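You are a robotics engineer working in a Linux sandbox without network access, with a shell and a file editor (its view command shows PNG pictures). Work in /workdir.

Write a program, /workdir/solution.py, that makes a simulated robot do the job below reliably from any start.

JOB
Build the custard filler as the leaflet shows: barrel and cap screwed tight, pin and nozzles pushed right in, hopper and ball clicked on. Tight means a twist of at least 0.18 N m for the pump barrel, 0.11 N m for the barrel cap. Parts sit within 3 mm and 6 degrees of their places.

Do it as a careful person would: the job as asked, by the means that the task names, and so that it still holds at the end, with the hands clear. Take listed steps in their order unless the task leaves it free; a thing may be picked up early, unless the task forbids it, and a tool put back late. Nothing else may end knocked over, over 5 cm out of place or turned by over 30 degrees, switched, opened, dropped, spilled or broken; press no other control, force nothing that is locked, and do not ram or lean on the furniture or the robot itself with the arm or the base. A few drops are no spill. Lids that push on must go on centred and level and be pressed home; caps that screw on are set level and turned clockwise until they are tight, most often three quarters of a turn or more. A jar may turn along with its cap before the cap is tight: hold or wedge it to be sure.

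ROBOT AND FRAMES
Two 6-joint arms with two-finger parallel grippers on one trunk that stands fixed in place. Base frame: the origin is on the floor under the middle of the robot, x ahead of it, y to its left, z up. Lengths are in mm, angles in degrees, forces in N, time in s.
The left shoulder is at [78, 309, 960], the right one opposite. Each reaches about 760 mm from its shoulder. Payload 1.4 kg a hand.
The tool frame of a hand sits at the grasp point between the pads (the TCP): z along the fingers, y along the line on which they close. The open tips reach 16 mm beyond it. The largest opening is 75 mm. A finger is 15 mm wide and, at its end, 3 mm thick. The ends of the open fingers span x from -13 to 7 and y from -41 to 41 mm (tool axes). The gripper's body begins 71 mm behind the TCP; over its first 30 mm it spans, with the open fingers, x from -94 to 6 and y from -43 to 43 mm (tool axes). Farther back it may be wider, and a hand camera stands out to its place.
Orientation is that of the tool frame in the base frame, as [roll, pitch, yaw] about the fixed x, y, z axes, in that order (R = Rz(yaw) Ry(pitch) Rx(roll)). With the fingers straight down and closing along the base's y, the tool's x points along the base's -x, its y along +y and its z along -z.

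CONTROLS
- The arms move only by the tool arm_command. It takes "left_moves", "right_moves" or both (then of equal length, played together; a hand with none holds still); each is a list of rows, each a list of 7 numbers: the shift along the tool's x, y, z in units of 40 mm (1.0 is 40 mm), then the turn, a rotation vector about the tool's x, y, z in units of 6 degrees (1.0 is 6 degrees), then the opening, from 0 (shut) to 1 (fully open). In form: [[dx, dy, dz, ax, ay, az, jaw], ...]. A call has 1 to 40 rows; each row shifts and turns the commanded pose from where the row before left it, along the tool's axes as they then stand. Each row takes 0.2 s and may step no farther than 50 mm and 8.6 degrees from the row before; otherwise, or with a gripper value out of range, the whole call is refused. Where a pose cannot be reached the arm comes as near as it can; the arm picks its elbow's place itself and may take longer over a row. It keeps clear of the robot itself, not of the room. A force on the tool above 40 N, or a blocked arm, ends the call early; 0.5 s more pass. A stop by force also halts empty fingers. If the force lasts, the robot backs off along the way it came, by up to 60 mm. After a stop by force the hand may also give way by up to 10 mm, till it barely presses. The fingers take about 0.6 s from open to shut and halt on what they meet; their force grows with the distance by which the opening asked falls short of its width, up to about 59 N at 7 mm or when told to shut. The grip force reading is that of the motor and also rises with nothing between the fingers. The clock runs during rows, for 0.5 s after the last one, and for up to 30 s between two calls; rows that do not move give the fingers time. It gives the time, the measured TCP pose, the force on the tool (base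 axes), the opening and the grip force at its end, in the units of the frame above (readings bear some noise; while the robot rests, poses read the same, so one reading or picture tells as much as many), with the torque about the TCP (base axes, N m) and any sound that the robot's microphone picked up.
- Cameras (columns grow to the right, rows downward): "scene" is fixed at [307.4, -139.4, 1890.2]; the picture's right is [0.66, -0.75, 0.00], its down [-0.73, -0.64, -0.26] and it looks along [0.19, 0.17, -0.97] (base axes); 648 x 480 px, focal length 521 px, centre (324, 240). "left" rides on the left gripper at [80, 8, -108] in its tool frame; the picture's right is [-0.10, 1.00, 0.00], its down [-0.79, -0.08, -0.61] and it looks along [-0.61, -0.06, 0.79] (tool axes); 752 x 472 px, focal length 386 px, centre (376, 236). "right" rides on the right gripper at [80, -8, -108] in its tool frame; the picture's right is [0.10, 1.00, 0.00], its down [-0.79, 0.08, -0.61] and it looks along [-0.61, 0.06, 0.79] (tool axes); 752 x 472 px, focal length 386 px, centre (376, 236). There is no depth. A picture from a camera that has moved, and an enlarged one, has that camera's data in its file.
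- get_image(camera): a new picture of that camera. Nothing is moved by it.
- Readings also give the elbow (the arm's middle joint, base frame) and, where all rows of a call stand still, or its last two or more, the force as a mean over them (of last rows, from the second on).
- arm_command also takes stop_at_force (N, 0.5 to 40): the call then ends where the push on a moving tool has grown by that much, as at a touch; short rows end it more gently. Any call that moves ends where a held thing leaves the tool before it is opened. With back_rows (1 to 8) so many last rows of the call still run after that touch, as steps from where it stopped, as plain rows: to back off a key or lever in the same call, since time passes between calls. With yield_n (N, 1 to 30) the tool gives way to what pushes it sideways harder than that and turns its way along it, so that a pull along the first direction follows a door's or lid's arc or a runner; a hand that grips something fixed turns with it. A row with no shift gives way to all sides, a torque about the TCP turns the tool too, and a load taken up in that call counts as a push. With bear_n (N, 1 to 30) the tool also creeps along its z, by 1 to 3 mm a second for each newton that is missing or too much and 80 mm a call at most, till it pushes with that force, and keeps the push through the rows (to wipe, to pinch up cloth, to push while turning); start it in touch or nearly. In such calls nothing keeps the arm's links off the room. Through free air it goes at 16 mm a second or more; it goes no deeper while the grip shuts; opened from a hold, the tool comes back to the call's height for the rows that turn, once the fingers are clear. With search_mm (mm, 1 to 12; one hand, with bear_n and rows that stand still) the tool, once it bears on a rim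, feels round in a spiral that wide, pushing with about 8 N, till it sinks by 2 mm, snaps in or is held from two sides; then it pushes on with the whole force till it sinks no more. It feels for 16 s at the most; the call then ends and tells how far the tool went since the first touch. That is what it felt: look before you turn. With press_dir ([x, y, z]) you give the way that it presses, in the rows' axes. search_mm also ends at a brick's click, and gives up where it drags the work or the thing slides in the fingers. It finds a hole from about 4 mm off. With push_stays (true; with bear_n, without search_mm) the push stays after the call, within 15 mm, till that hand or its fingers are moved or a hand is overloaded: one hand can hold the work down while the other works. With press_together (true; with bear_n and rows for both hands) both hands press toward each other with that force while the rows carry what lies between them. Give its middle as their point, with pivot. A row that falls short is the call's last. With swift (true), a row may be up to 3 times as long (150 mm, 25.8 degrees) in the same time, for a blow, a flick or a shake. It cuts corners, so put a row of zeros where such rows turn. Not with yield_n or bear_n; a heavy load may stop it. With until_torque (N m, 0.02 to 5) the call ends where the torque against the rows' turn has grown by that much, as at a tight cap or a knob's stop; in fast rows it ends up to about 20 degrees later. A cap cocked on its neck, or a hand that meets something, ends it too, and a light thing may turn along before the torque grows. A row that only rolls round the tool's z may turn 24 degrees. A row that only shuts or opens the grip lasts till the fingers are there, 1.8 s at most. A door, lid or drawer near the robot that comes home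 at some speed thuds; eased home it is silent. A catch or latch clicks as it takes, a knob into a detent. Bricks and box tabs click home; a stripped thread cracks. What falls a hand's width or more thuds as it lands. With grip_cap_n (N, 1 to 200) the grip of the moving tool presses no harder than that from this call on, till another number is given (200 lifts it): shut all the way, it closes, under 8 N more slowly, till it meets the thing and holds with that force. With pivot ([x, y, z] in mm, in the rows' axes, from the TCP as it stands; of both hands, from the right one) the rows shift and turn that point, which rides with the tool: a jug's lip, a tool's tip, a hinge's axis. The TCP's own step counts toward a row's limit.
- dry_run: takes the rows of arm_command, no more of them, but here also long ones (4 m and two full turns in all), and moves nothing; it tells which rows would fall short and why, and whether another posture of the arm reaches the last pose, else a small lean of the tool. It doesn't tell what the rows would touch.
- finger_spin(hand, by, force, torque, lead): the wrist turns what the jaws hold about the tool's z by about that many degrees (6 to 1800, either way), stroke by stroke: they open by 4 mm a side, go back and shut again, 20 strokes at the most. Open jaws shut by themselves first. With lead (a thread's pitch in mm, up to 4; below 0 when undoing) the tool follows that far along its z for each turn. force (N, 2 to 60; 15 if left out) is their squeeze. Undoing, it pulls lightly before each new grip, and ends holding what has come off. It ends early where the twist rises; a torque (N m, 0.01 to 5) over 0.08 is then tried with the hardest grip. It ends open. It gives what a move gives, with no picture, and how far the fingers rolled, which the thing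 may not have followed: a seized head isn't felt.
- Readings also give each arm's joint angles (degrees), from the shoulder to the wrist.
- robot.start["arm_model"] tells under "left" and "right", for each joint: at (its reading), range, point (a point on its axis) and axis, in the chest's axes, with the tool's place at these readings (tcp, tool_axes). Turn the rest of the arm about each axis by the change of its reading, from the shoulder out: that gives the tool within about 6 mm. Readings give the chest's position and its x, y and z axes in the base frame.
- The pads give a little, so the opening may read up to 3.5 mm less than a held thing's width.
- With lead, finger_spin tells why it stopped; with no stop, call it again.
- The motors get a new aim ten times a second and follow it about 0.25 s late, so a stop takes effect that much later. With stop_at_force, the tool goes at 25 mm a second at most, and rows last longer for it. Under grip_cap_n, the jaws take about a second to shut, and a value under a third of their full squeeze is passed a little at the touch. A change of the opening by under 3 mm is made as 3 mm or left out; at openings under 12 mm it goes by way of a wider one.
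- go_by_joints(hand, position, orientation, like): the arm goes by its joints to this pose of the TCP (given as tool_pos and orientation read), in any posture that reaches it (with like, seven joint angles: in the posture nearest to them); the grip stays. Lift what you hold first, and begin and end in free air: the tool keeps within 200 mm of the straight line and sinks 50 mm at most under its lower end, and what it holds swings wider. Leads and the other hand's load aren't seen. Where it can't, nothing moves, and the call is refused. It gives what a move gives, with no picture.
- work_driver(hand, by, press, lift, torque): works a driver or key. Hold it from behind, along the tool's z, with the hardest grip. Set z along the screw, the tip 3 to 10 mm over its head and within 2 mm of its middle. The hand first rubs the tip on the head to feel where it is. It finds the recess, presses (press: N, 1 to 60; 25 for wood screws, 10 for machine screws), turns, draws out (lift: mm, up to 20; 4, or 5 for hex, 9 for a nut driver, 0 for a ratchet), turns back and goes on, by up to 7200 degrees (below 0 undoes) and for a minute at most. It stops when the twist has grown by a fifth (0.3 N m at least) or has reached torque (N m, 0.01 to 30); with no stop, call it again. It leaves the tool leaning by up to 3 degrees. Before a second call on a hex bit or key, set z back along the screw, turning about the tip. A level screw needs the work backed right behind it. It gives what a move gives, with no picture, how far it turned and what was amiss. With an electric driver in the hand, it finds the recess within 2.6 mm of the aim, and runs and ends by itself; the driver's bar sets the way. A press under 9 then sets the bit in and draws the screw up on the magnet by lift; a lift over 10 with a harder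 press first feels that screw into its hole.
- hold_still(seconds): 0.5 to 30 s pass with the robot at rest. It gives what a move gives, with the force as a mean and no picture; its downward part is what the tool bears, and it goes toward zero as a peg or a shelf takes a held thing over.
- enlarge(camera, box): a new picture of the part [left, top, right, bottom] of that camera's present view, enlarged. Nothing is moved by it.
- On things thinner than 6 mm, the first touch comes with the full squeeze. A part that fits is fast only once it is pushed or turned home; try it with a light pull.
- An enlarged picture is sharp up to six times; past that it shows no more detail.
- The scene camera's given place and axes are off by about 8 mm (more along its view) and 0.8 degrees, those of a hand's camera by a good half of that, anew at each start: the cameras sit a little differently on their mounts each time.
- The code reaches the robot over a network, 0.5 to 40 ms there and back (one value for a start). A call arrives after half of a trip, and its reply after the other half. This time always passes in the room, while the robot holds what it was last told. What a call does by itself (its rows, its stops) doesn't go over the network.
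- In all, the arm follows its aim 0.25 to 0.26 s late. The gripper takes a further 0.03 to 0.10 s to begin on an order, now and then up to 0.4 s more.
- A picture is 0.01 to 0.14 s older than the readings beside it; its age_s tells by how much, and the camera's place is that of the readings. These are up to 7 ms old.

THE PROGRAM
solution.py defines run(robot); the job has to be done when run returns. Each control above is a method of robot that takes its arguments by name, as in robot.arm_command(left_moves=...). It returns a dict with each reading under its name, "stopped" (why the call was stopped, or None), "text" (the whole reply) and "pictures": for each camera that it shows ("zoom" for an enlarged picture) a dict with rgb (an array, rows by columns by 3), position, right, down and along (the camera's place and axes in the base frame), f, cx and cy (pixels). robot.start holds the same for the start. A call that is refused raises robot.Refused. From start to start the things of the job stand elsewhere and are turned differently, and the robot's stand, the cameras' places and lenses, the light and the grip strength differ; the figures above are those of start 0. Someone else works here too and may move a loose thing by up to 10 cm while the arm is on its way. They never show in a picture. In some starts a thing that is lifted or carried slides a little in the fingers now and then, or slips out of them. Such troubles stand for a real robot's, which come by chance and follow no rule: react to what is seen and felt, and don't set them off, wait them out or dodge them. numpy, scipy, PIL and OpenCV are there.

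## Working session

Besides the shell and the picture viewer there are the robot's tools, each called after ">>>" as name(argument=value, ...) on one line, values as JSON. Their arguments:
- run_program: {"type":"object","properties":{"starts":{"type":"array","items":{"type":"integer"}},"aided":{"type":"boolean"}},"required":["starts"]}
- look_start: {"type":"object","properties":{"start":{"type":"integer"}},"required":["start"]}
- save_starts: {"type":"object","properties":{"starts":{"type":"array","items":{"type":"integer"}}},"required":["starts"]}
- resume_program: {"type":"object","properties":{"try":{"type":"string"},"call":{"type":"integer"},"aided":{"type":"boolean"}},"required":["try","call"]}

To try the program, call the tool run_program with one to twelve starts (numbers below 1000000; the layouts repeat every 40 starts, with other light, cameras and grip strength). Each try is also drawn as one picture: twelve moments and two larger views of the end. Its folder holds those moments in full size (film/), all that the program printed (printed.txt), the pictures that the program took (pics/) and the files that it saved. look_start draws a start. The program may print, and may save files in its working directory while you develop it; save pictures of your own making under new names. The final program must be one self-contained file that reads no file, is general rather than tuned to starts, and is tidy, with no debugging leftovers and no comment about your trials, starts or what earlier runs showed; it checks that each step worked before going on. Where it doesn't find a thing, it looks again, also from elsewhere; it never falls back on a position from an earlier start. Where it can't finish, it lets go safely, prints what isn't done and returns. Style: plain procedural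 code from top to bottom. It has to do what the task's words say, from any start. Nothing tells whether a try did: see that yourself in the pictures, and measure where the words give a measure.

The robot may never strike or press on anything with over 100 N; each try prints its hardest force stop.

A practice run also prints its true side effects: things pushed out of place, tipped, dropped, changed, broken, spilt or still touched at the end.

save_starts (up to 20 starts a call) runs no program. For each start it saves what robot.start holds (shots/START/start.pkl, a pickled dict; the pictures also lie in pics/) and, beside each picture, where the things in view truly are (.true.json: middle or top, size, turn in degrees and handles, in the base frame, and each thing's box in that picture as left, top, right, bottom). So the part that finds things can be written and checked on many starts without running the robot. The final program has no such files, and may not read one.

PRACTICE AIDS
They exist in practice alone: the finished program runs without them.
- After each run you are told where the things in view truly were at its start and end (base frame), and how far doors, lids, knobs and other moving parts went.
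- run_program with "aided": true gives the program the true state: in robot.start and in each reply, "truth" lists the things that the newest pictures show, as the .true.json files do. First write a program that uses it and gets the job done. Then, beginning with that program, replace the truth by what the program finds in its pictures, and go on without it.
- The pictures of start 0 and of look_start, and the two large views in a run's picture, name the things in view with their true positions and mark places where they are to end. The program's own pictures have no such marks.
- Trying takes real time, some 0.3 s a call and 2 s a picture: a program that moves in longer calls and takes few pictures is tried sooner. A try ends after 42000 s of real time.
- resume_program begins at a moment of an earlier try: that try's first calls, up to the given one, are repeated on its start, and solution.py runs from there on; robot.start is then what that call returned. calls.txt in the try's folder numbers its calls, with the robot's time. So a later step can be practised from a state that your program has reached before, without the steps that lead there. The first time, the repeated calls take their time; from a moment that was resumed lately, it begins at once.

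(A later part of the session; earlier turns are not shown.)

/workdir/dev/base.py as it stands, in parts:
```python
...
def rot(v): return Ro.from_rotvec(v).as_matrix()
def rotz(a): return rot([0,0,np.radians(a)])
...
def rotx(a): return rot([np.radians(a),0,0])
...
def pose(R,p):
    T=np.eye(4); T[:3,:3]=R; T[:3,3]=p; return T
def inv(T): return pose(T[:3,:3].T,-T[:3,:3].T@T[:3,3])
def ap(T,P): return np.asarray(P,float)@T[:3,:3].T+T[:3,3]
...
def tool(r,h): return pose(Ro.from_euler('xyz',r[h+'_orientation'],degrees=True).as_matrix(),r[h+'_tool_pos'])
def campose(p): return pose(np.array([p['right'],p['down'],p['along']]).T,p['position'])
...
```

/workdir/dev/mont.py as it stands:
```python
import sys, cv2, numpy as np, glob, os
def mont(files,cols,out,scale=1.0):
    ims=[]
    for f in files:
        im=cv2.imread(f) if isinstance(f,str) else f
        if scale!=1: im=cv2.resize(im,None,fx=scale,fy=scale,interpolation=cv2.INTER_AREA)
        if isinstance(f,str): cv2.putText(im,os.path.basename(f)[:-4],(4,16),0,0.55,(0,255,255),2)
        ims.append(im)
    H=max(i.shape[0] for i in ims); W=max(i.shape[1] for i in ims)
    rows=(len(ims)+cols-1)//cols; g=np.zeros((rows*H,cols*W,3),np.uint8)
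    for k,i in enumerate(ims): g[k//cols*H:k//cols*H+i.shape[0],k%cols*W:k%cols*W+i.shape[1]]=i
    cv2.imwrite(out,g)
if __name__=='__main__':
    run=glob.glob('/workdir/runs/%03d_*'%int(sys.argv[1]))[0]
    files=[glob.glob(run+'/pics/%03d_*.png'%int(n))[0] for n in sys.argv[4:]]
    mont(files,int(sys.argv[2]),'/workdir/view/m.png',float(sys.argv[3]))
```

View /workdir/view/m.png

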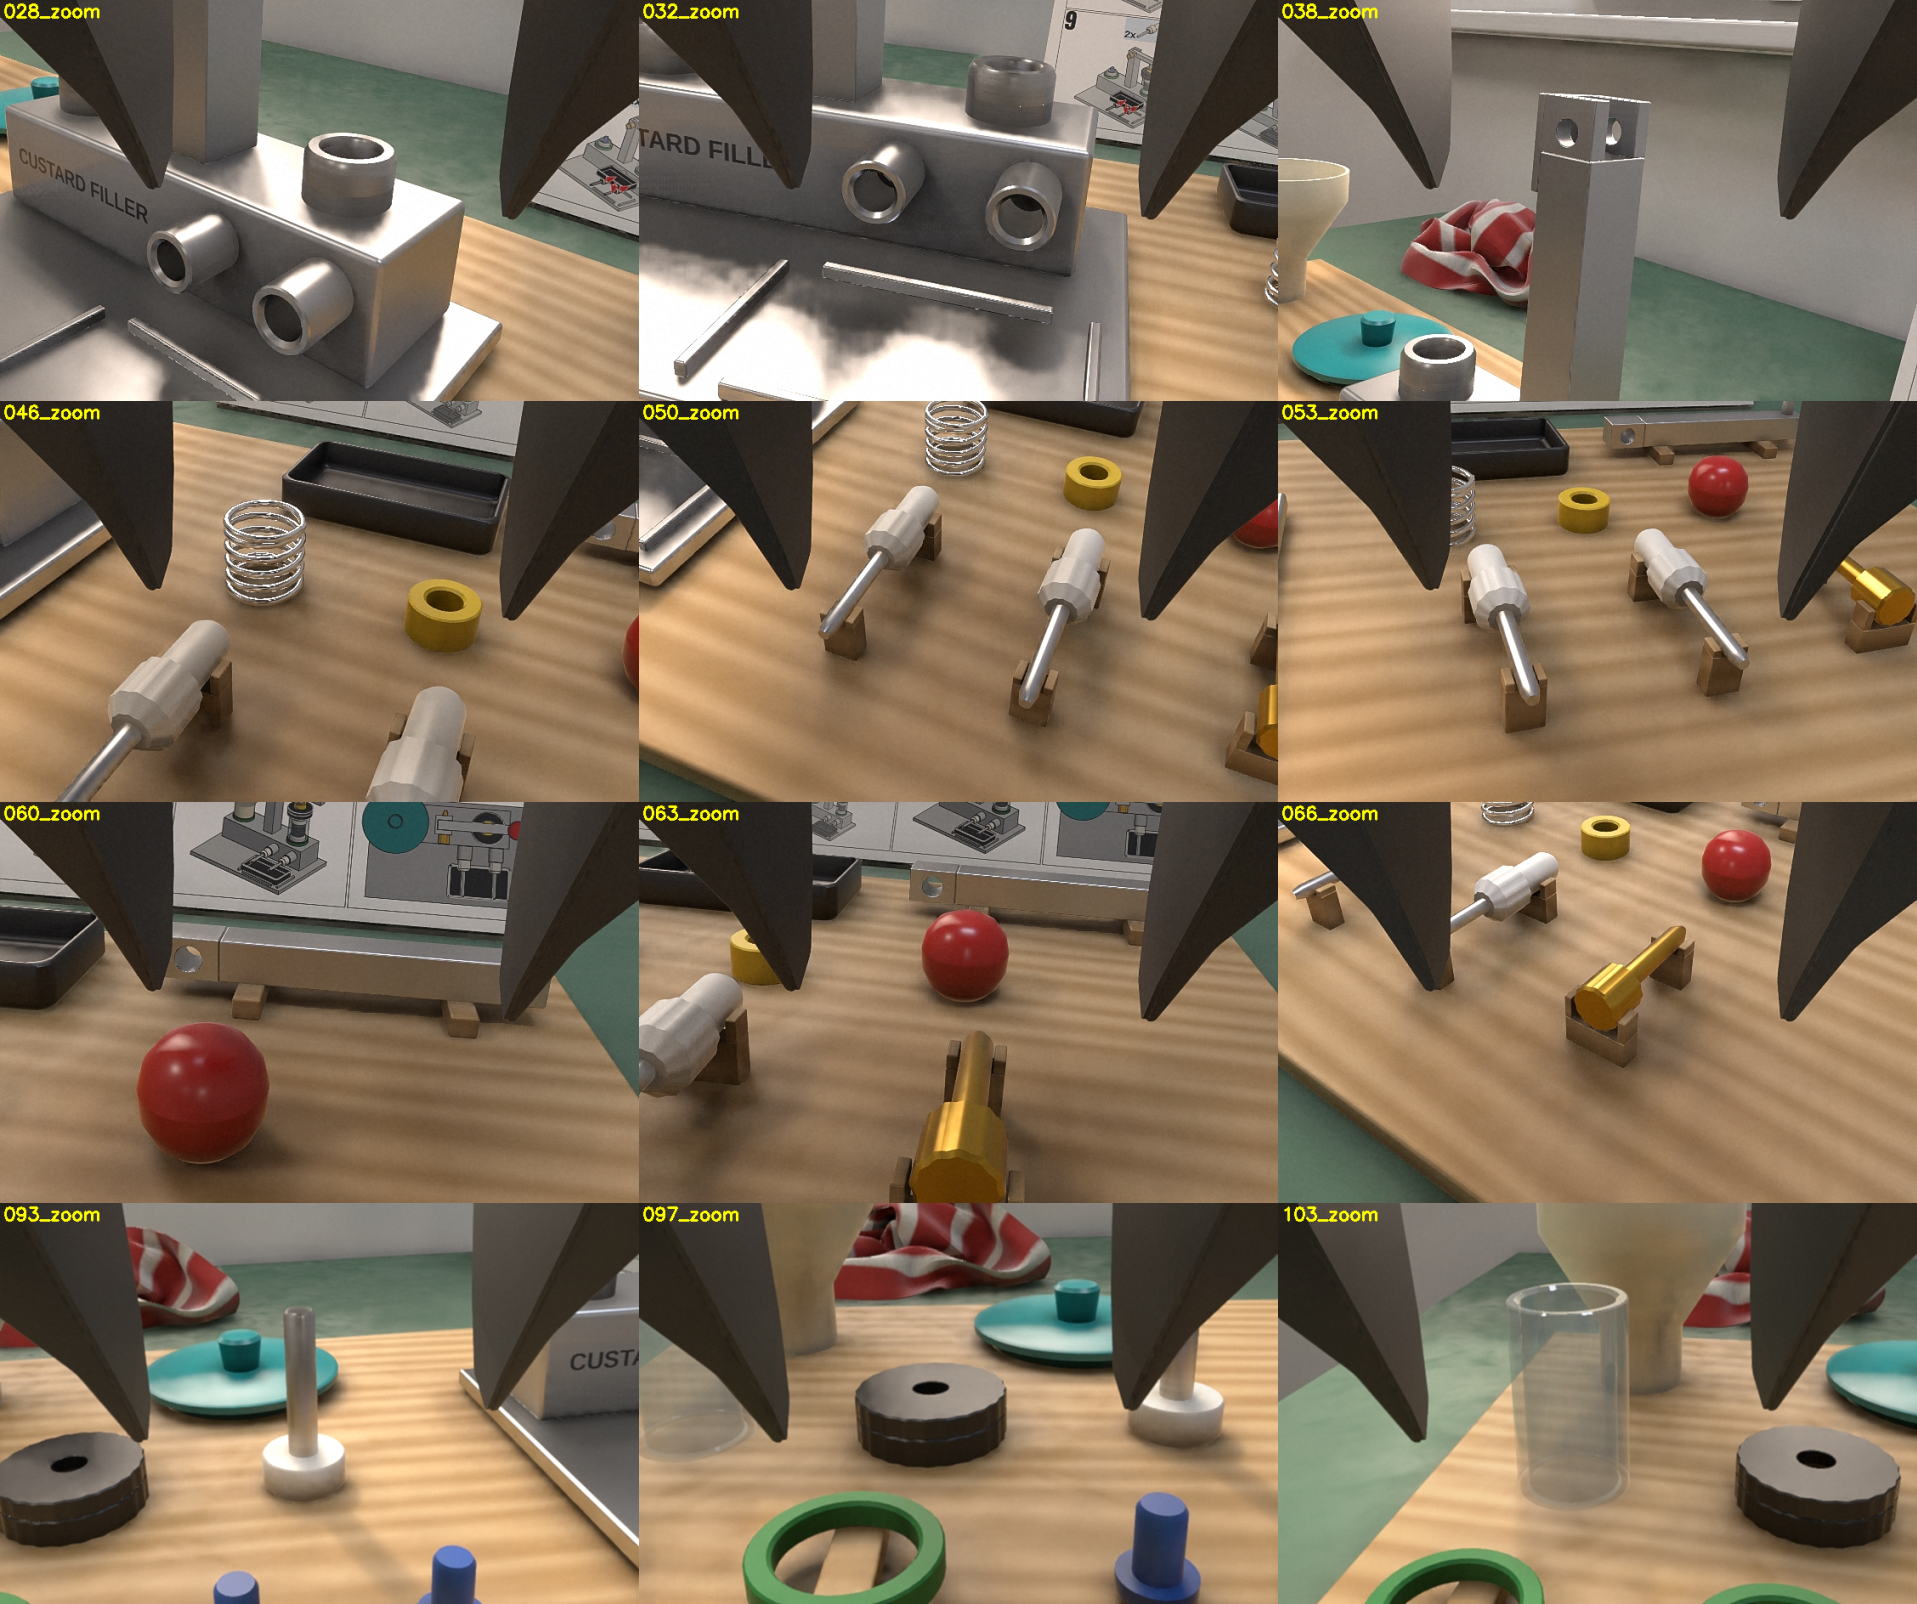

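```bash
cd /workdir
cat > dev/geo.py <<'EOF'
import numpy as np, cv2
from scipy.spatial import ConvexHull
from base import *

def hull(points, edges=True):
    """A convex solid with flat faces."""
    V=np.array(points,float); H=ConvexHull(V); E=[]
    for i,tri in enumerate(H.simplices):
        for k,j in enumerate(H.neighbors[i]):
            if j>i and H.equations[i,:3]@H.equations[j,:3]<0.97: E.append(np.delete(tri,k))
    planes=H.equations[np.unique(H.equations.round(5),axis=0,return_index=True)[1]]
    return dict(points=V,planes=planes,lines=V[np.array(sorted(sorted(e) for e in E))] if edges else np.zeros((0,2,3)))
def box(x0,x1,y0,y1,z0,z1,edges=True):
    return hull([[x,y,z] for x in (x0,x1) for y in (y0,y1) for z in (z0,z1)],edges)
def lathe(profile,at=(0,0,0),axis=np.eye(3),solid=True):
    """A turned solid from (radius, height) corners; a third entry marks a corner that shows no edge."""
    return dict(profile=np.array([(*p,0)[:3] for p in profile],float),frame=pose(axis,at),solid=solid)

def outline(shape,eye,step,counts=None):
    """Points along the edges of a shape as seen from eye, and the edges' directions."""
    P,D,N=[],[],[]
    def count(length):
        N.append(counts[len(N)] if counts else max(1,int(length/step))); return (np.arange(N[-1])+0.5)/N[-1]
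    def line(a,b):
        t=count(np.linalg.norm(b-a)); P.append(a+t[:,None]*(b-a)); D.append(np.tile((b-a)/np.linalg.norm(b-a),(len(t),1)))
    for s in shape:
        if 'lines' in s:
            for a,b in s['lines']: line(a,b)
            continue
        F=s['frame']; e=ap(inv(F),eye); rho=max(np.hypot(e[0],e[1]),1e-6); az=np.arctan2(e[1],e[0])
        for r,z,smooth in s['profile']:
            if r>0 and not smooth:
                a=2*np.pi*count(2*np.pi*r); c,n=np.cos(a),np.sin(a)
                P.append(ap(F,np.c_[r*c,r*n,z+0*a])); D.append(np.c_[-n,c,0*a]@F[:3,:3].T)
        for (r0,z0,_),(r1,z1,_) in zip(s['profile'][:-1],s['profile'][1:]):
            if z1-z0>0.3 and min(r0,r1)>=0:
                c=(r0+(r1-r0)/(z1-z0)*(e[2]-z0))/rho
                if abs(c)<1:
                    for a in (az+np.arccos(c),az-np.arccos(c)):
                        line(ap(F,[r0*np.cos(a),r0*np.sin(a),z0]),ap(F,[r1*np.cos(a),r1*np.sin(a),z1]))
    return np.vstack(P),np.vstack(D),N

def hidden(shape,P,eye,slack=0.25):
    """Which of the points the shape hides from eye; it is shrunk by slack, so that its own edges count as seen."""
    out=np.zeros(len(P),bool); V=eye-P; L=np.linalg.norm(V,axis=1)
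    with np.errstate(divide='ignore',invalid='ignore'):
        for s in shape:
            if 'planes' in s:
                A=s['planes']; d=P@A[:,:3].T+A[:,3]+slack; v=V@A[:,:3].T; t=-d/v
                out|=np.where(v<0,t,0).max(1).clip(0)<np.where(v>=0,t,1).min(1).clip(None,1)
            elif s['solid']:
                F=inv(s['frame']); p=ap(F,P); v=V@F[:3,:3].T; near=(slack*6 if slack>0 else 0)/L
                for (r0,z0,_),(r1,z1,_) in zip(s['profile'][:-1],s['profile'][1:]):
                    if abs(z1-z0)<1e-6:
                        t=(z0-p[:,2])/v[:,2]; r=np.hypot(p[:,0]+t*v[:,0],p[:,1]+t*v[:,1])
                        out|=(t>near)&(t<1)&(r>min(r0,r1)-1e-9)&(r<max(r0,r1)-slack)
                        continue
                    k=(r1-r0)/(z1-z0); r=r0+k*(p[:,2]-z0)-slack*np.sign(z1-z0)*np.hypot(1,k)
                    a=v[:,0]**2+v[:,1]**2-(k*v[:,2])**2; b=p[:,0]*v[:,0]+p[:,1]*v[:,1]-r*k*v[:,2]; c=p[:,0]**2+p[:,1]**2-r*r
                    root=np.sqrt(b*b-a*c)
                    for t in ((-b-root)/a,(-b+root)/a):
                        z=p[:,2]+t*v[:,2]; out|=(t>near)&(t<1)&(z>min(z0,z1))&(z<max(z0,z1))
    return out

def project(pic,Q): return Q[...,:2]/np.maximum(Q[...,2:],1e-3)*pic['f']+[pic['cx']-0.5,pic['cy']-0.5]

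def visible(pic,shape,T,others=(),spacing=5,counts=None):
    """Edge points of a shape at pose T (camera frame) that the picture shows: points and directions in its own frame."""
    eye=inv(T)[:3,3]; P,D,N=outline(shape,eye,spacing*max(np.linalg.norm(eye),60)/pic['f'])
    Q=ap(T,P); u=project(pic,Q); h,w=pic['rgb'].shape[:2]
    ok=(Q[:,2]>20)&(u[:,0]>3)&(u[:,0]<w-4)&(u[:,1]>3)&(u[:,1]<h-4)
    ok[ok]=~hidden(shape,P[ok],eye)
    for other,O,slack in others:
        ok[ok]=~hidden(other,ap(inv(O),Q[ok]),inv(O)[:3,3],slack)
    return (P[ok],D[ok]) if counts is None else (P[ok],D[ok],ok,N)

def normals(pic,T,P,D):
    Q=ap(T,P); u=project(pic,Q); t=project(pic,Q+0.1*D@T[:3,:3].T)-u
    t/=np.linalg.norm(t,axis=1)[:,None]+1e-9
    return Q,u,np.c_[-t[:,1],t[:,0]]

def gradients(pic):
    if 'gx' not in pic:
        im=cv2.GaussianBlur(np.sqrt(pic['rgb'].astype('f4')+20)*24,(0,0),0.9)
        pic['gx']=cv2.Sobel(im,cv2.CV_32F,1,0,scale=1/8); pic['gy']=cv2.Sobel(im,cv2.CV_32F,0,1,scale=1/8)
        pic['grain']=max(1.0,2.5*np.median(np.linalg.norm(pic['gx'][::4,::4],axis=2)))
    return pic['gx'],pic['gy']

def edge_maps(pic,blur):
    """How much each pixel looks like an edge, for eight directions."""
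    if 'maps' not in pic:
        gx,gy=gradients(pic); xx,xy,yy=(cv2.GaussianBlur(np.einsum('ijk,ijk->ij',a,b),(0,0),0.7) for a,b in ((gx,gx),(gx,gy),(gy,gy)))
        g=[np.sqrt(np.maximum(0,np.float32(np.cos(a)**2)*xx+np.float32(np.sin(2*a))*xy+np.float32(np.sin(a)**2)*yy)) for a in np.arange(8)*np.pi/8]
        pic['maps']={0:[np.maximum(0,g[k]-1.5*g[(k+4)%8])/(g[k]+np.float32(2*pic['grain'])) for k in range(8)]}
    if blur not in pic['maps']:
        pic['maps'][blur]=np.stack([cv2.GaussianBlur(m,(0,0),blur)-cv2.blur(m,(int(8*blur+9)|1,)*2) for m in pic['maps'][0]])
    return pic['maps'][blur]

def edge_offsets(pic,u,n,reach):
    """Offsets along n and strengths of the edges that lie near the pixels u."""
    gx,gy=gradients(pic); s=np.arange(-reach-1,reach+2,dtype='f4'); along=0; across=0
    for side in (-1.5,0,1.5):
        x=(u[:,:1]+s*n[:,:1]+side*n[:,1:]).astype('f4'); y=(u[:,1:]+s*n[:,1:]-side*n[:,:1]).astype('f4')
        a,b=cv2.remap(gx,x,y,cv2.INTER_CUBIC),cv2.remap(gy,x,y,cv2.INTER_CUBIC)
        across=across+(a*n[:,:1,None]+b*n[:,1:,None])/3; along=along+(a*n[:,1:,None]-b*n[:,:1,None])/3
    g=np.linalg.norm(across,axis=2); h=np.linalg.norm(along,axis=2)[:,1:-1]
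    l,m,r=g[:,:-2],g[:,1:-1],g[:,2:]; peak=(m>l)&(m>=r)
    offset=s[1:-1]+np.where(peak,0.5*(l-r)/np.minimum(l-2*m+r,-1e-6),0)
    return offset,peak*np.maximum(0,m-1.5*h)**2/(m*m+(1.5*pic['grain'])**2)*np.sqrt(m/(m.max(1)[:,None]+1e-6))

def twist(v): return pose(rot(np.radians(v[3:6])),v[:3])

def match(pic,u,n,sigma):
    offset,strength=edge_offsets(pic,u,n,int(3*sigma+1.5))
    w=strength*np.exp(-0.5*(offset/sigma)**2); total=w.sum(1)
    return (w*offset).sum(1)/(total+1e-9),total/(total+0.15)

def fit(views,spread,search=True,sigmas=(2.5,1.5,1.0,1.0),x=None):
    """Finds the parameters (prior: zero +- spread) that lay the shapes' edges on those of the pictures.
    A view is (picture, shape, pose in the camera's frame as a function of the parameters, things that may hide it)."""
    S=np.diag(spread) if np.ndim(spread)==1 else spread; k=S.shape[1]; x=np.zeros(k) if x is None else np.linalg.lstsq(S,x,rcond=None)[0]
    def linear(x,spacing):
        out=[]
        for pic,shape,at,others in views:
            T=at(S@x); P,D=visible(pic,shape,T,others(S@x),spacing)
            if len(P):
                Q,u,n=normals(pic,T,P,D)
                J=np.stack([(project(pic,ap(at(S@(x+0.01*e)),P))-u)/0.01 for e in np.eye(k)],2)
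                out.append((pic,u,n,J))
        return out
    if search:
        rng=np.random.default_rng(0); lin=linear(x,7)
        if not lin: return S@x,0.0,S@S.T
        size=max(np.sqrt((J**2).sum((1,2)).mean()) for _,_,_,J in lin); total=sum(len(u) for _,u,_,_ in lin)
        lin=[(p,u[i],n[i],J[i]) for p,u,n,J in lin for i in [rng.random(len(u))<350/total]]
        def score(X,blur):
            value=0
            for pic,u,n,J in lin:
                M=edge_maps(pic,blur); way=np.round(np.arctan2(n[:,1],n[:,0])*8/np.pi).astype(int)%8
                v=np.rint(u[:,:,None]+J@(X-x).T).astype(int)
                value=value+M[way[:,None],v[:,1].clip(0,M.shape[1]-1),v[:,0].clip(0,M.shape[2]-1)].sum(0)
            return value*blur/min(total,350)-0.0015*(X**2).sum(1)
        X=x+rng.normal(size=(int(np.clip(150*size,600,4000)),k))*1.3
        G=sum(np.einsum('iak,ial->kl',J,J) for _,_,_,J in lin)/max(1,sum(len(u) for _,u,_,_ in lin))
        for blur in [b for b in (6,3,3,1.5,1.5,1.5) if b<=max(1.5,size/2.5)]:
            best=X[np.argsort(-score(X,blur))[:30]]
            L=np.linalg.cholesky(np.linalg.inv(G*k/blur**2+np.eye(k)*3))
            X=np.vstack([best,np.repeat(best,25,0)+rng.normal(size=(750,k))@L.T])
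        x=X[np.argmax(score(X,1.5))]
    H=np.eye(k); quality=0.0
    for sigma in sigmas:
        H=np.eye(k); g=-x.copy(); W=[]
        for pic,u,n,J in linear(x,5):
            d,w=match(pic,u,n,sigma); A=np.einsum('ia,iak->ik',n,J); W.append(w)
            H+=A.T@(A*w[:,None])*0.6; g+=A.T@(w*d)*0.6
        if not W: break
        x=x+np.linalg.solve(H,g); quality=float(np.concatenate(W).mean())
    return S@x,quality,S@np.linalg.inv(H)@S.T

def draw(pic,items,scale=1,im=None):
    im=cv2.resize(np.ascontiguousarray(pic['rgb'][...,::-1]),None,fx=scale,fy=scale,interpolation=cv2.INTER_CUBIC) if im is None else im
    for shape,T,others in items:
        P,D=visible(pic,shape,T,others,5)
        if not len(P): continue
        Q,u,n=normals(pic,T,P,D); d,w=match(pic,u,n,1.0)
        for p,ww in zip((u+0.5)*scale-0.5,w): cv2.circle(im,(int(p[0]*16),int(p[1]*16)),14,(0,255,0) if ww>0.5 else (0,0,255),-1,cv2.LINE_AA,4)
    return im
EOF
cat > dev/data.py <<'EOF'
import numpy as np, cv2, json, glob, pickle
from base import *
def rundir(n): return glob.glob('/workdir/runs/%03d_*'%n)[0]
def load(path):
    c=json.load(open(path[:-4]+'.json')); c={k:np.array(v) if isinstance(v,list) else v for k,v in c.items()}
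    c['rgb']=cv2.imread(path)[...,::-1].copy(); c['name']=path.split('/')[-1][:-4]; return c
def pics(n):
    """pictures of a Rec run, with the camera's name and the readings before"""
    d=rundir(n); log=pickle.load(open(d+'/log.pkl','rb')); files=sorted(f for f in glob.glob(d+'/pics/*.png') if '/000_' not in f); out=[]; last=None
    for name,k,r,t in log:
        if 'left_tool_pos' in r: last=r
        if name in('get_image','enlarge'):
            p=load(files[len(out)]); p['cam']=k['camera']; p['read']=last; out.append(p)
    return {int(p['name'][:3]):p for p in out}
EOF
cat > dev/body0.py <<'EOF'
from geo import *
from data import *
from mont import mont
ALONG_Y=rotx(90)   # lathe axis -> -Y
D0=dict(px0=-120,px1=125,py0=-130,py1=40,pz=8,bx0=-105,bx1=105,by0=-32,by1=32,bz=58,lx=-80,rx=70,bR=17.5,br=12.5,bh=18,
 qx0=-12,qx1=12,qy0=-15,qy1=15,qz=184,top=206,fy=9,pinz=195,pinr=5,n1=35,n2=85,nz=38,nR=12,nr=9,nl=24,wx=-15,wz=172)
def body(d):
    g=type('o',(),d)
    boss=lambda x:lathe([(g.bR,0),(g.bR,g.bh),(g.br,g.bh),(g.br,6,1),(0,6)],(x,0,g.bz))
    port=lambda x:lathe([(g.nR,0),(g.nR,g.nl),(g.nr,g.nl),(g.nr,0,1),(0,0)],(x,g.by0,g.nz),ALONG_Y)
    return [box(g.px0,g.px1,g.py0,g.py1,0,g.pz),box(g.bx0,g.bx1,g.by0,g.by1,g.pz,g.bz),boss(g.lx),boss(g.rx),port(g.n1),port(g.n2),
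      box(g.qx0,g.qx1,g.qy0,g.qy1,g.bz,g.qz),box(g.qx0,g.qx1,g.qy0,-g.fy,g.qz,g.top),box(g.qx0,g.qx1,g.fy,g.qy1,g.qz,g.top),box(g.wx,g.qx0,g.qy0,g.qy1,g.wz,g.top),
      lathe([(g.pinr,0)],(0,g.qy0,g.pinz),ALONG_Y)]
def finger(side,gap):
    return hull([[x,side*(gap/2+y),z] for x,y,z in [(9,-1,18),(-15,-1,18),(9,5,18),(-15,5,18),(9,-1,-72),(-95,-1,-72),(9,40,-72),(-95,40,-72)]])
def hand(gap): return [finger(1,gap),finger(-1,gap),box(-95,8,-60,60,-120,-66)]
if __name__=='__main__':
    P=pics(4); B=pose(rotz(-91),[510,40,752])@pose(np.eye(3),[-2.5,45,0]); ims=[]; res={}
    for i in (3,4,21,24,27,31,34,37,41,71,75,78,81):
        p=P[i]; C=campose(p); t=time.time()
        oth=[] if p['cam']=='scene' else [(hand(75),inv(C)@tool(p['read'],p['cam']),0)]
        M=pose(np.eye(3),[0,0,200 if p['cam']!='scene' else 1050])
        at=lambda x:inv(C@M@twist(x)@inv(M))@B
        x,q,cov=fit([(p,body(D0),at,lambda x:oth)],[10,10,8,2,2,2] if oth else [12,12,10,.5,.5,.5])
        print(i,x.round(1),round(q,2),round(time.time()-t,2)); res[i]=at(x)
        ims.append(draw(p,[(body(D0),at(x),oth)]))
    pickle.dump(res,open('/workdir/dev/body0.pkl','wb'))
    mont(ims[:12],3,'/workdir/view/m.png',0.85)
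EOF
cd dev; python3 body0.py
```

```text
3 [-6.2 -2.7 12.9 -0.3  0.   0.4] 0.54 0.22
4 [-6.5 -2.6  2.5 -0.5 -0.1  0.4] 0.58 0.2
21 [ -1.4 -11.9  -5.9   3.5  -0.2  -0.9] 0.57 0.17
24 [ -0.9 -17.5  -5.6   3.    0.5  -1.4] 0.58 0.19
27 [ -0.1 -18.   -3.4   1.6   0.5  -1.3] 0.61 0.2
31 [ -7.4 -14.6   0.9   2.    0.1  -2.5] 0.6 0.2
34 [ -0.3 -14.5  -4.2   3.4   0.3  -0.7] 0.58 0.18
37 [ -3.5 -16.1  -3.6   4.7   0.3  -1.5] 0.56 0.15
41 [ -5.4 -14.3  -4.9   1.8   1.   -3.5] 0.54 0.16
71 [-1.3  2.6 -5.2  1.2 -1.  -1. ] 0.55 0.2
75 [-2.6  3.4 -8.5  1.7 -0.5 -1. ] 0.54 0.2
78 [-2.7 -0.9 -3.6  0.2 -1.1 -0.7] 0.46 0.2
81 [-0.8 -0.6 -6.2  1.5 -1.1 -0.1] 0.55 0.16
```

View /workdir/view/m.png

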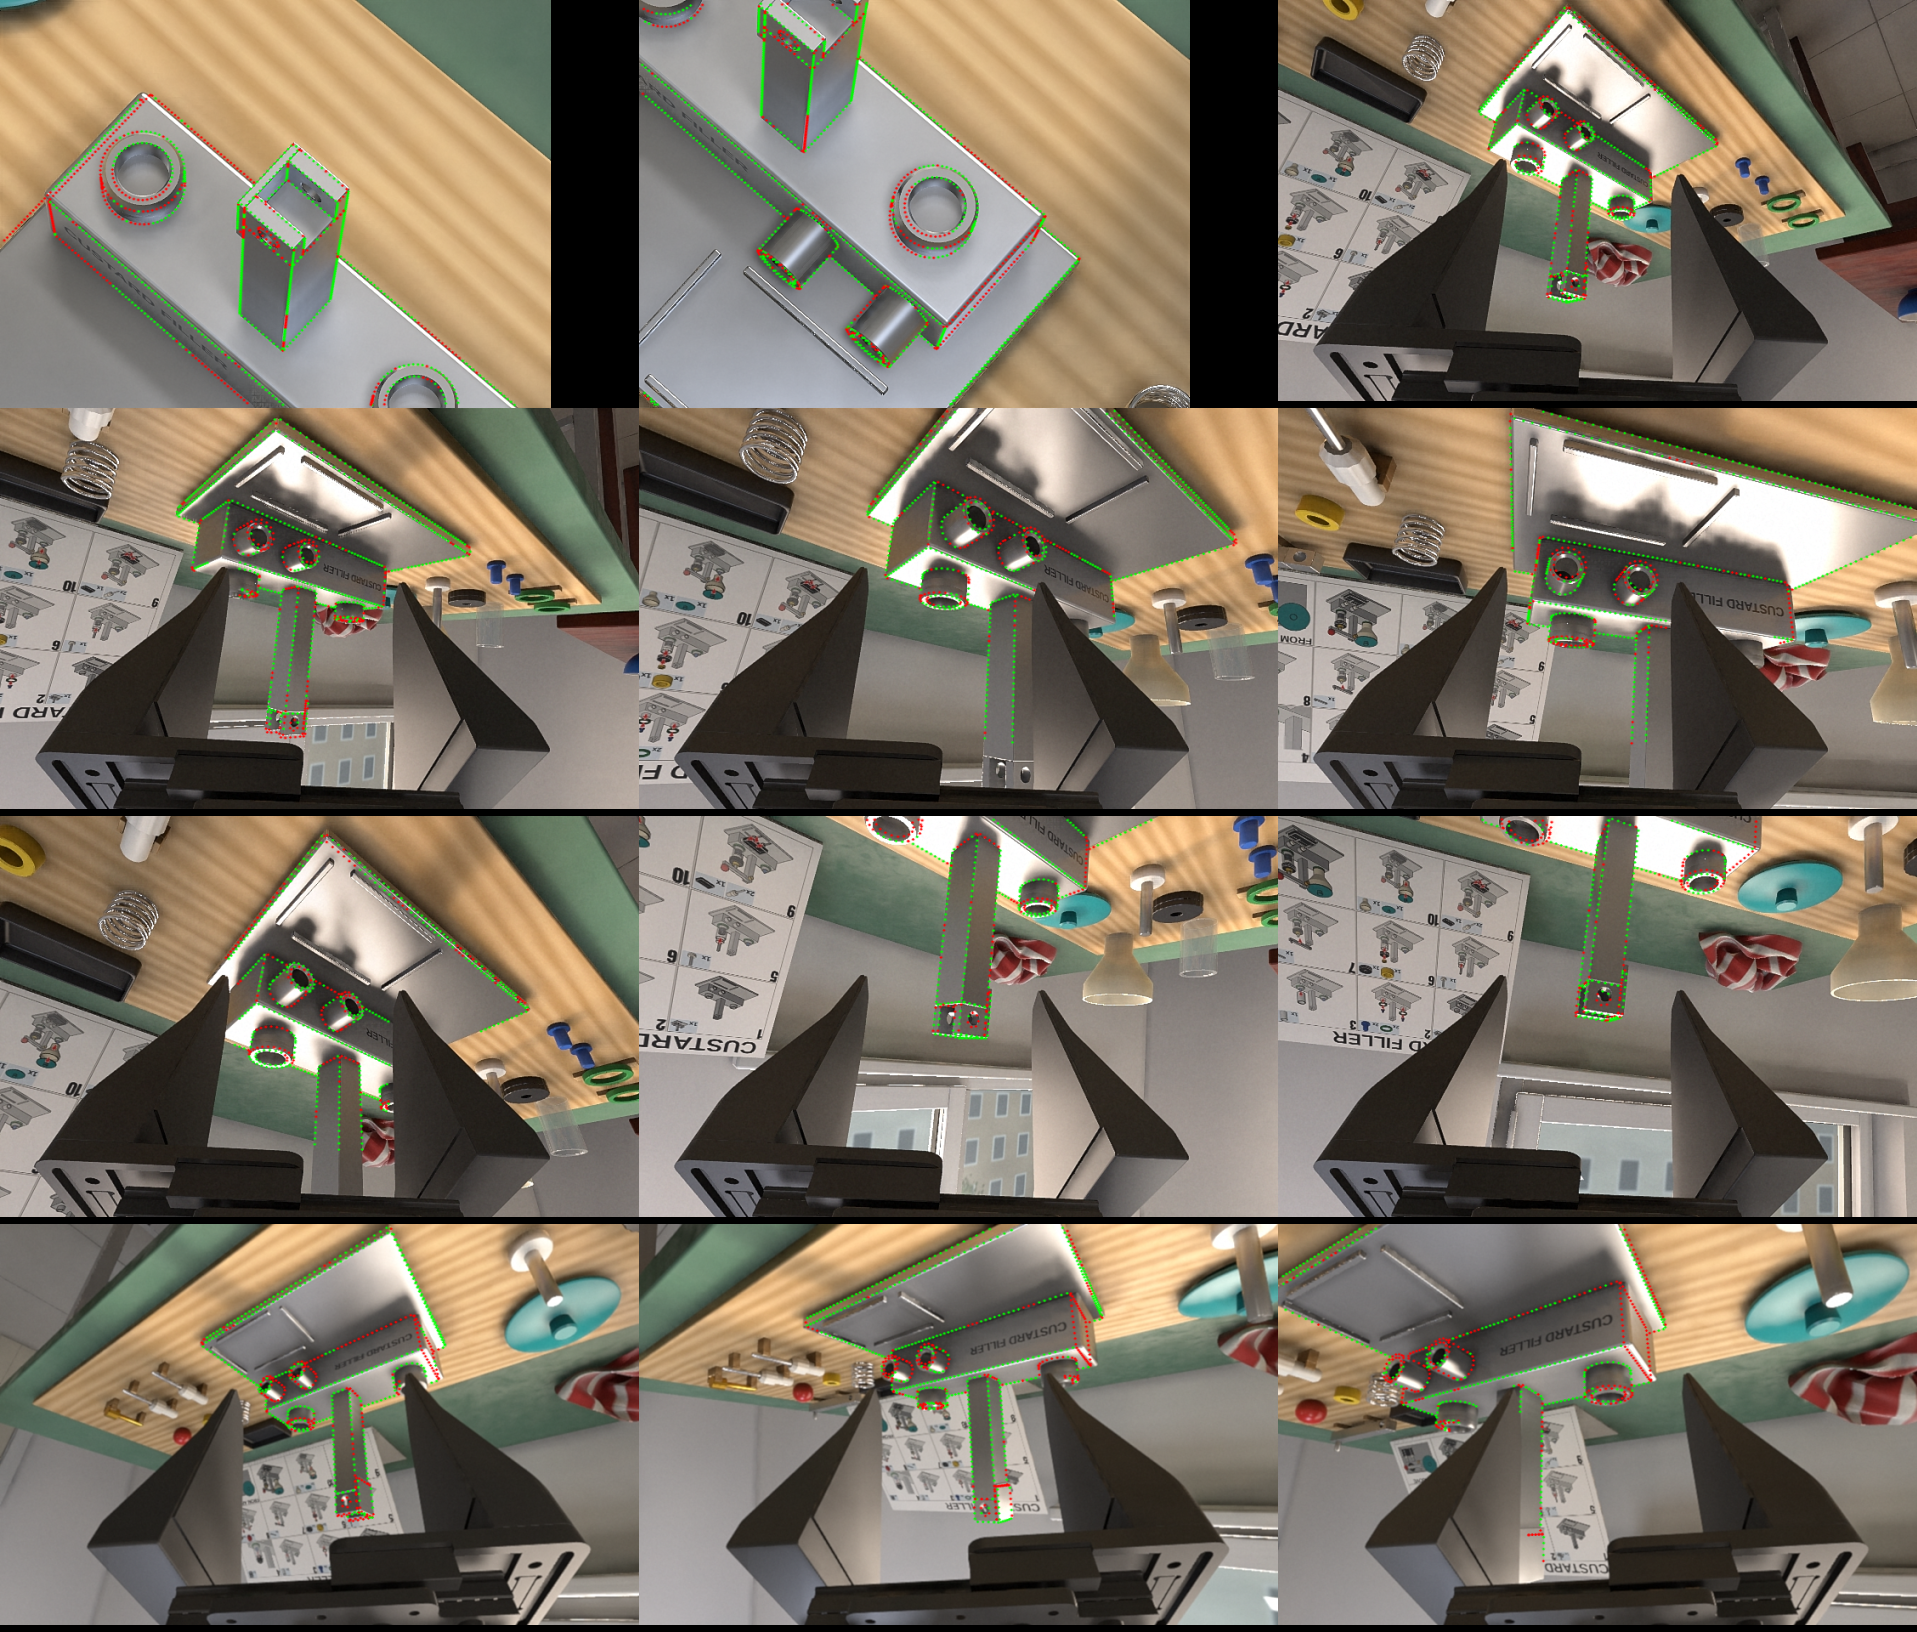

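```bash
cd /workdir/dev; cat > ba.py <<'EOF'
from geo import *
from data import *
from mont import mont
from body0 import hand
np.set_printoptions(precision=2,suppress=True,linewidth=200)
ALONG_Y=rotx(90)
def bundle(make,dims,prior,views,cams,camprior,sigmas):
    """make(dims)->{name:(shape,T)}; views: (pic,camkey,others in cam frame); cams: key->T cam_from_body"""
    keys=[k for k in dims if prior.get(k,prior['*'])>0]; ck=list(cams); d0=dict(dims); nd=len(keys); n=nd+6*len(ck)
    for sg in sigmas:
        H=np.zeros((n,n)); g=np.zeros(n); base=make(dims); pert=[make({**dims,k:dims[k]+0.02}) for k in keys]; ws=[]
        dep={name:[j for j in range(nd) if not np.allclose(pert[j][name][1],base[name][1],atol=1e-7) or not np.allclose(outline(pert[j][name][0],np.array([100,-300,300.]),1e5)[0],outline(base[name][0],np.array([100,-300,300.]),1e5)[0],atol=1e-6,rtol=0)] for name in base}
        for pic,key,oth in views:
            C=cams[key]
            for name,(shape,T) in base.items():
                occ=list(oth)+[(s,C@t,0.25) for m,(s,t) in base.items() if m!=name and m not in('barrel','spring','board')]
                c=(C@T)[:3,3]; u=project(pic,c)
                if name not in('board','body') and (c[2]<30 or abs(u[0]-376)>700 or abs(u[1]-236)>600): continue
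                P,D,ok,N=visible(pic,shape,C@T,occ,5,counts=True)
                if len(P)<3: continue
                Q,u,nn=normals(pic,C@T,P,D); d,w=match(pic,u,nn,sg*(1 if pic['f']<500 else 1.5)); ws.append(w)
                if name=='board': w=w*0.2
                A=np.zeros((len(P),n)); o=nd+6*ck.index(key)
                for j in range(6): A[:,o+j]=((project(pic,ap(twist(np.eye(6)[j]*0.01),Q))-u)*nn).sum(1)/0.01
                for j in dep[name]:
                    s2,T2=pert[j][name]
                    try: P2=outline(s2,inv(C@T2)[:3,3],1,N)[0][ok]
                    except Exception: continue
                    v=((project(pic,ap(C@T2,P2))-u)*nn).sum(1)/0.02
                    A[:,j]=np.where(abs(v)<50,v,0)
                H+=A.T@(A*w[:,None])*.6; g+=A.T@(w*d)*.6
        for j,k in enumerate(keys):
            s=prior.get(k,prior['*']); H[j,j]+=1/s**2; g[j]+=(d0[k]-dims[k])/s**2
        H[nd:,nd:]+=np.diag(np.tile(1/np.array(camprior)**2,len(ck)))
        x=np.linalg.solve(H,g)
        for j,k in enumerate(keys): dims[k]+=x[j]
        for j,k in enumerate(ck): cams[k]=twist(x[nd+6*j:nd+6*j+6])@cams[k]
        print(sg,np.concatenate(ws).mean().round(3),end='; ',flush=True)
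    sd=np.sqrt(np.diag(np.linalg.inv(H)))
    print(); print(', '.join(f'{k}={dims[k]:.2f}({sd[j]:.2f})' for j,k in enumerate(keys)))
    return dims,cams
D1=dict(px0=-120,px1=125,py0=-130,py1=40,pz=8,bx0=-105,bx1=105,by0=-32,by1=32,bz=58,lx=-80,rx=70,bR=17.5,br=12,bh=16,cy=0,
 qx0=-12,qx1=12,qy0=-15,qy1=15,qz=184,top=206,fy=9,pinz=195,pinr=5,pinx=0,n1=35,n2=85,nz=38,nR=12,nr=8.5,nl=24,wx=-15,wz=172,
 tx=60,ty=-92,ta=53,tb=31,tl=38,tm=25,tw=1.5,th=4)
def body(d):
    g=type('o',(),d)
    boss=lambda x:lathe([(g.bR,0),(g.bR,g.bh),(g.br,g.bh),(g.br,6,1),(0,6)],(x,g.cy,g.bz))
    port=lambda x:lathe([(g.nR,0),(g.nR,g.nl),(g.nr,g.nl),(g.nr,0,1),(0,0)],(x,g.by0,g.nz),ALONG_Y)
    rails=[box(g.tx-g.tl,g.tx+g.tl,g.ty+s*g.tb-g.tw,g.ty+s*g.tb+g.tw,g.pz,g.pz+g.th) for s in(-1,1)]+[box(g.tx+s*g.ta-g.tw,g.tx+s*g.ta+g.tw,g.ty-g.tm,g.ty+g.tm,g.pz,g.pz+g.th) for s in(-1,1)]
    return [box(g.px0,g.px1,g.py0,g.py1,0,g.pz),box(g.bx0,g.bx1,g.by0,g.by1,g.pz,g.bz),boss(g.lx),boss(g.rx),port(g.n1),port(g.n2),
      box(g.qx0,g.qx1,g.qy0,g.qy1,g.bz,g.qz),box(g.qx0,g.qx1,g.qy0,-g.fy,g.qz,g.top),box(g.qx0,g.qx1,g.fy,g.qy1,g.qz,g.top),box(g.wx,g.qx0,g.qy0,g.qy1,g.wz,g.top),
      lathe([(g.pinr,0)],(g.pinx,g.qy0,g.pinz),ALONG_Y)]+rails
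if __name__=='__main__':
    P=pics(4); res=pickle.load(open('body0.pkl','rb')); views=[]; cams={'scene':res[4]}
    for i in (2,3,4,5): views.append((P[i],'scene',[]))
    for i in res:
        if i>4:
            p=P[i]; oth=[(hand(75),inv(campose(p))@tool(p['read'],p['cam']),0)]; cams[i]=res[i]
            views+=[(p,i,oth),(P[i+1],i,oth)]
    def show(sel):
        ims=[draw(p,[(body(d),cams[k],o)]) for p,k,o in views if int(p['name'][:3]) in sel]; mont(ims,2,'/workdir/view/m.png')
    d,cams=bundle(lambda d:{'body':(body(d),np.eye(4))},dict(D1),{'*':3,'px0':0,'px1':0,'py0':0,'py1':0,'top':0},views,cams,[5,5,5,1,1,1],[3,3,3,2,2,2,1.5,1.5,1,1,1])
    pickle.dump((d,cams),open('body1.pkl','wb')); show((4,5,28,32,38,42))
EOF
time python3 ba.py
```

```text
3 0.755; 3 0.786; 3 0.8; 2 0.767; 2 0.769; 2 0.77; 1.5 0.738; 1.5 0.739; 1 0.684; 1 0.686; 1 0.687; 
pz=9.39(0.04), bx0=-110.58(0.04), bx1=104.44(0.03), by0=-30.88(0.03), by1=31.31(0.05), bz=59.31(0.05), lx=-80.82(0.05), rx=70.76(0.04), bR=16.47(0.02), br=11.93(0.03), bh=20.76(0.03), cy=0.24(0.04), qx0=-11.80(0.04), qx1=12.00(0.04), qy0=-15.91(0.04), qy1=15.84(0.05), qz=184.75(0.05), fy=8.78(0.04), pinz=193.23(0.10), pinr=5.05(0.06), pinx=-0.03(0.10), n1=35.46(0.04), n2=85.92(0.04), nz=41.17(0.05), nR=11.26(0.02), nr=9.54(0.03), nl=25.68(0.04), wx=-15.19(0.06), wz=169.66(0.10), tx=60.76(0.03), ty=-94.01(0.03), ta=52.76(0.02), tb=31.85(0.02), tl=40.48(0.06), tm=30.60(0.10), tw=0.02(0.01), th=4.50(0.03)
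real	0m35.308s
user	1m4.371s
sys	0m0.283s
```

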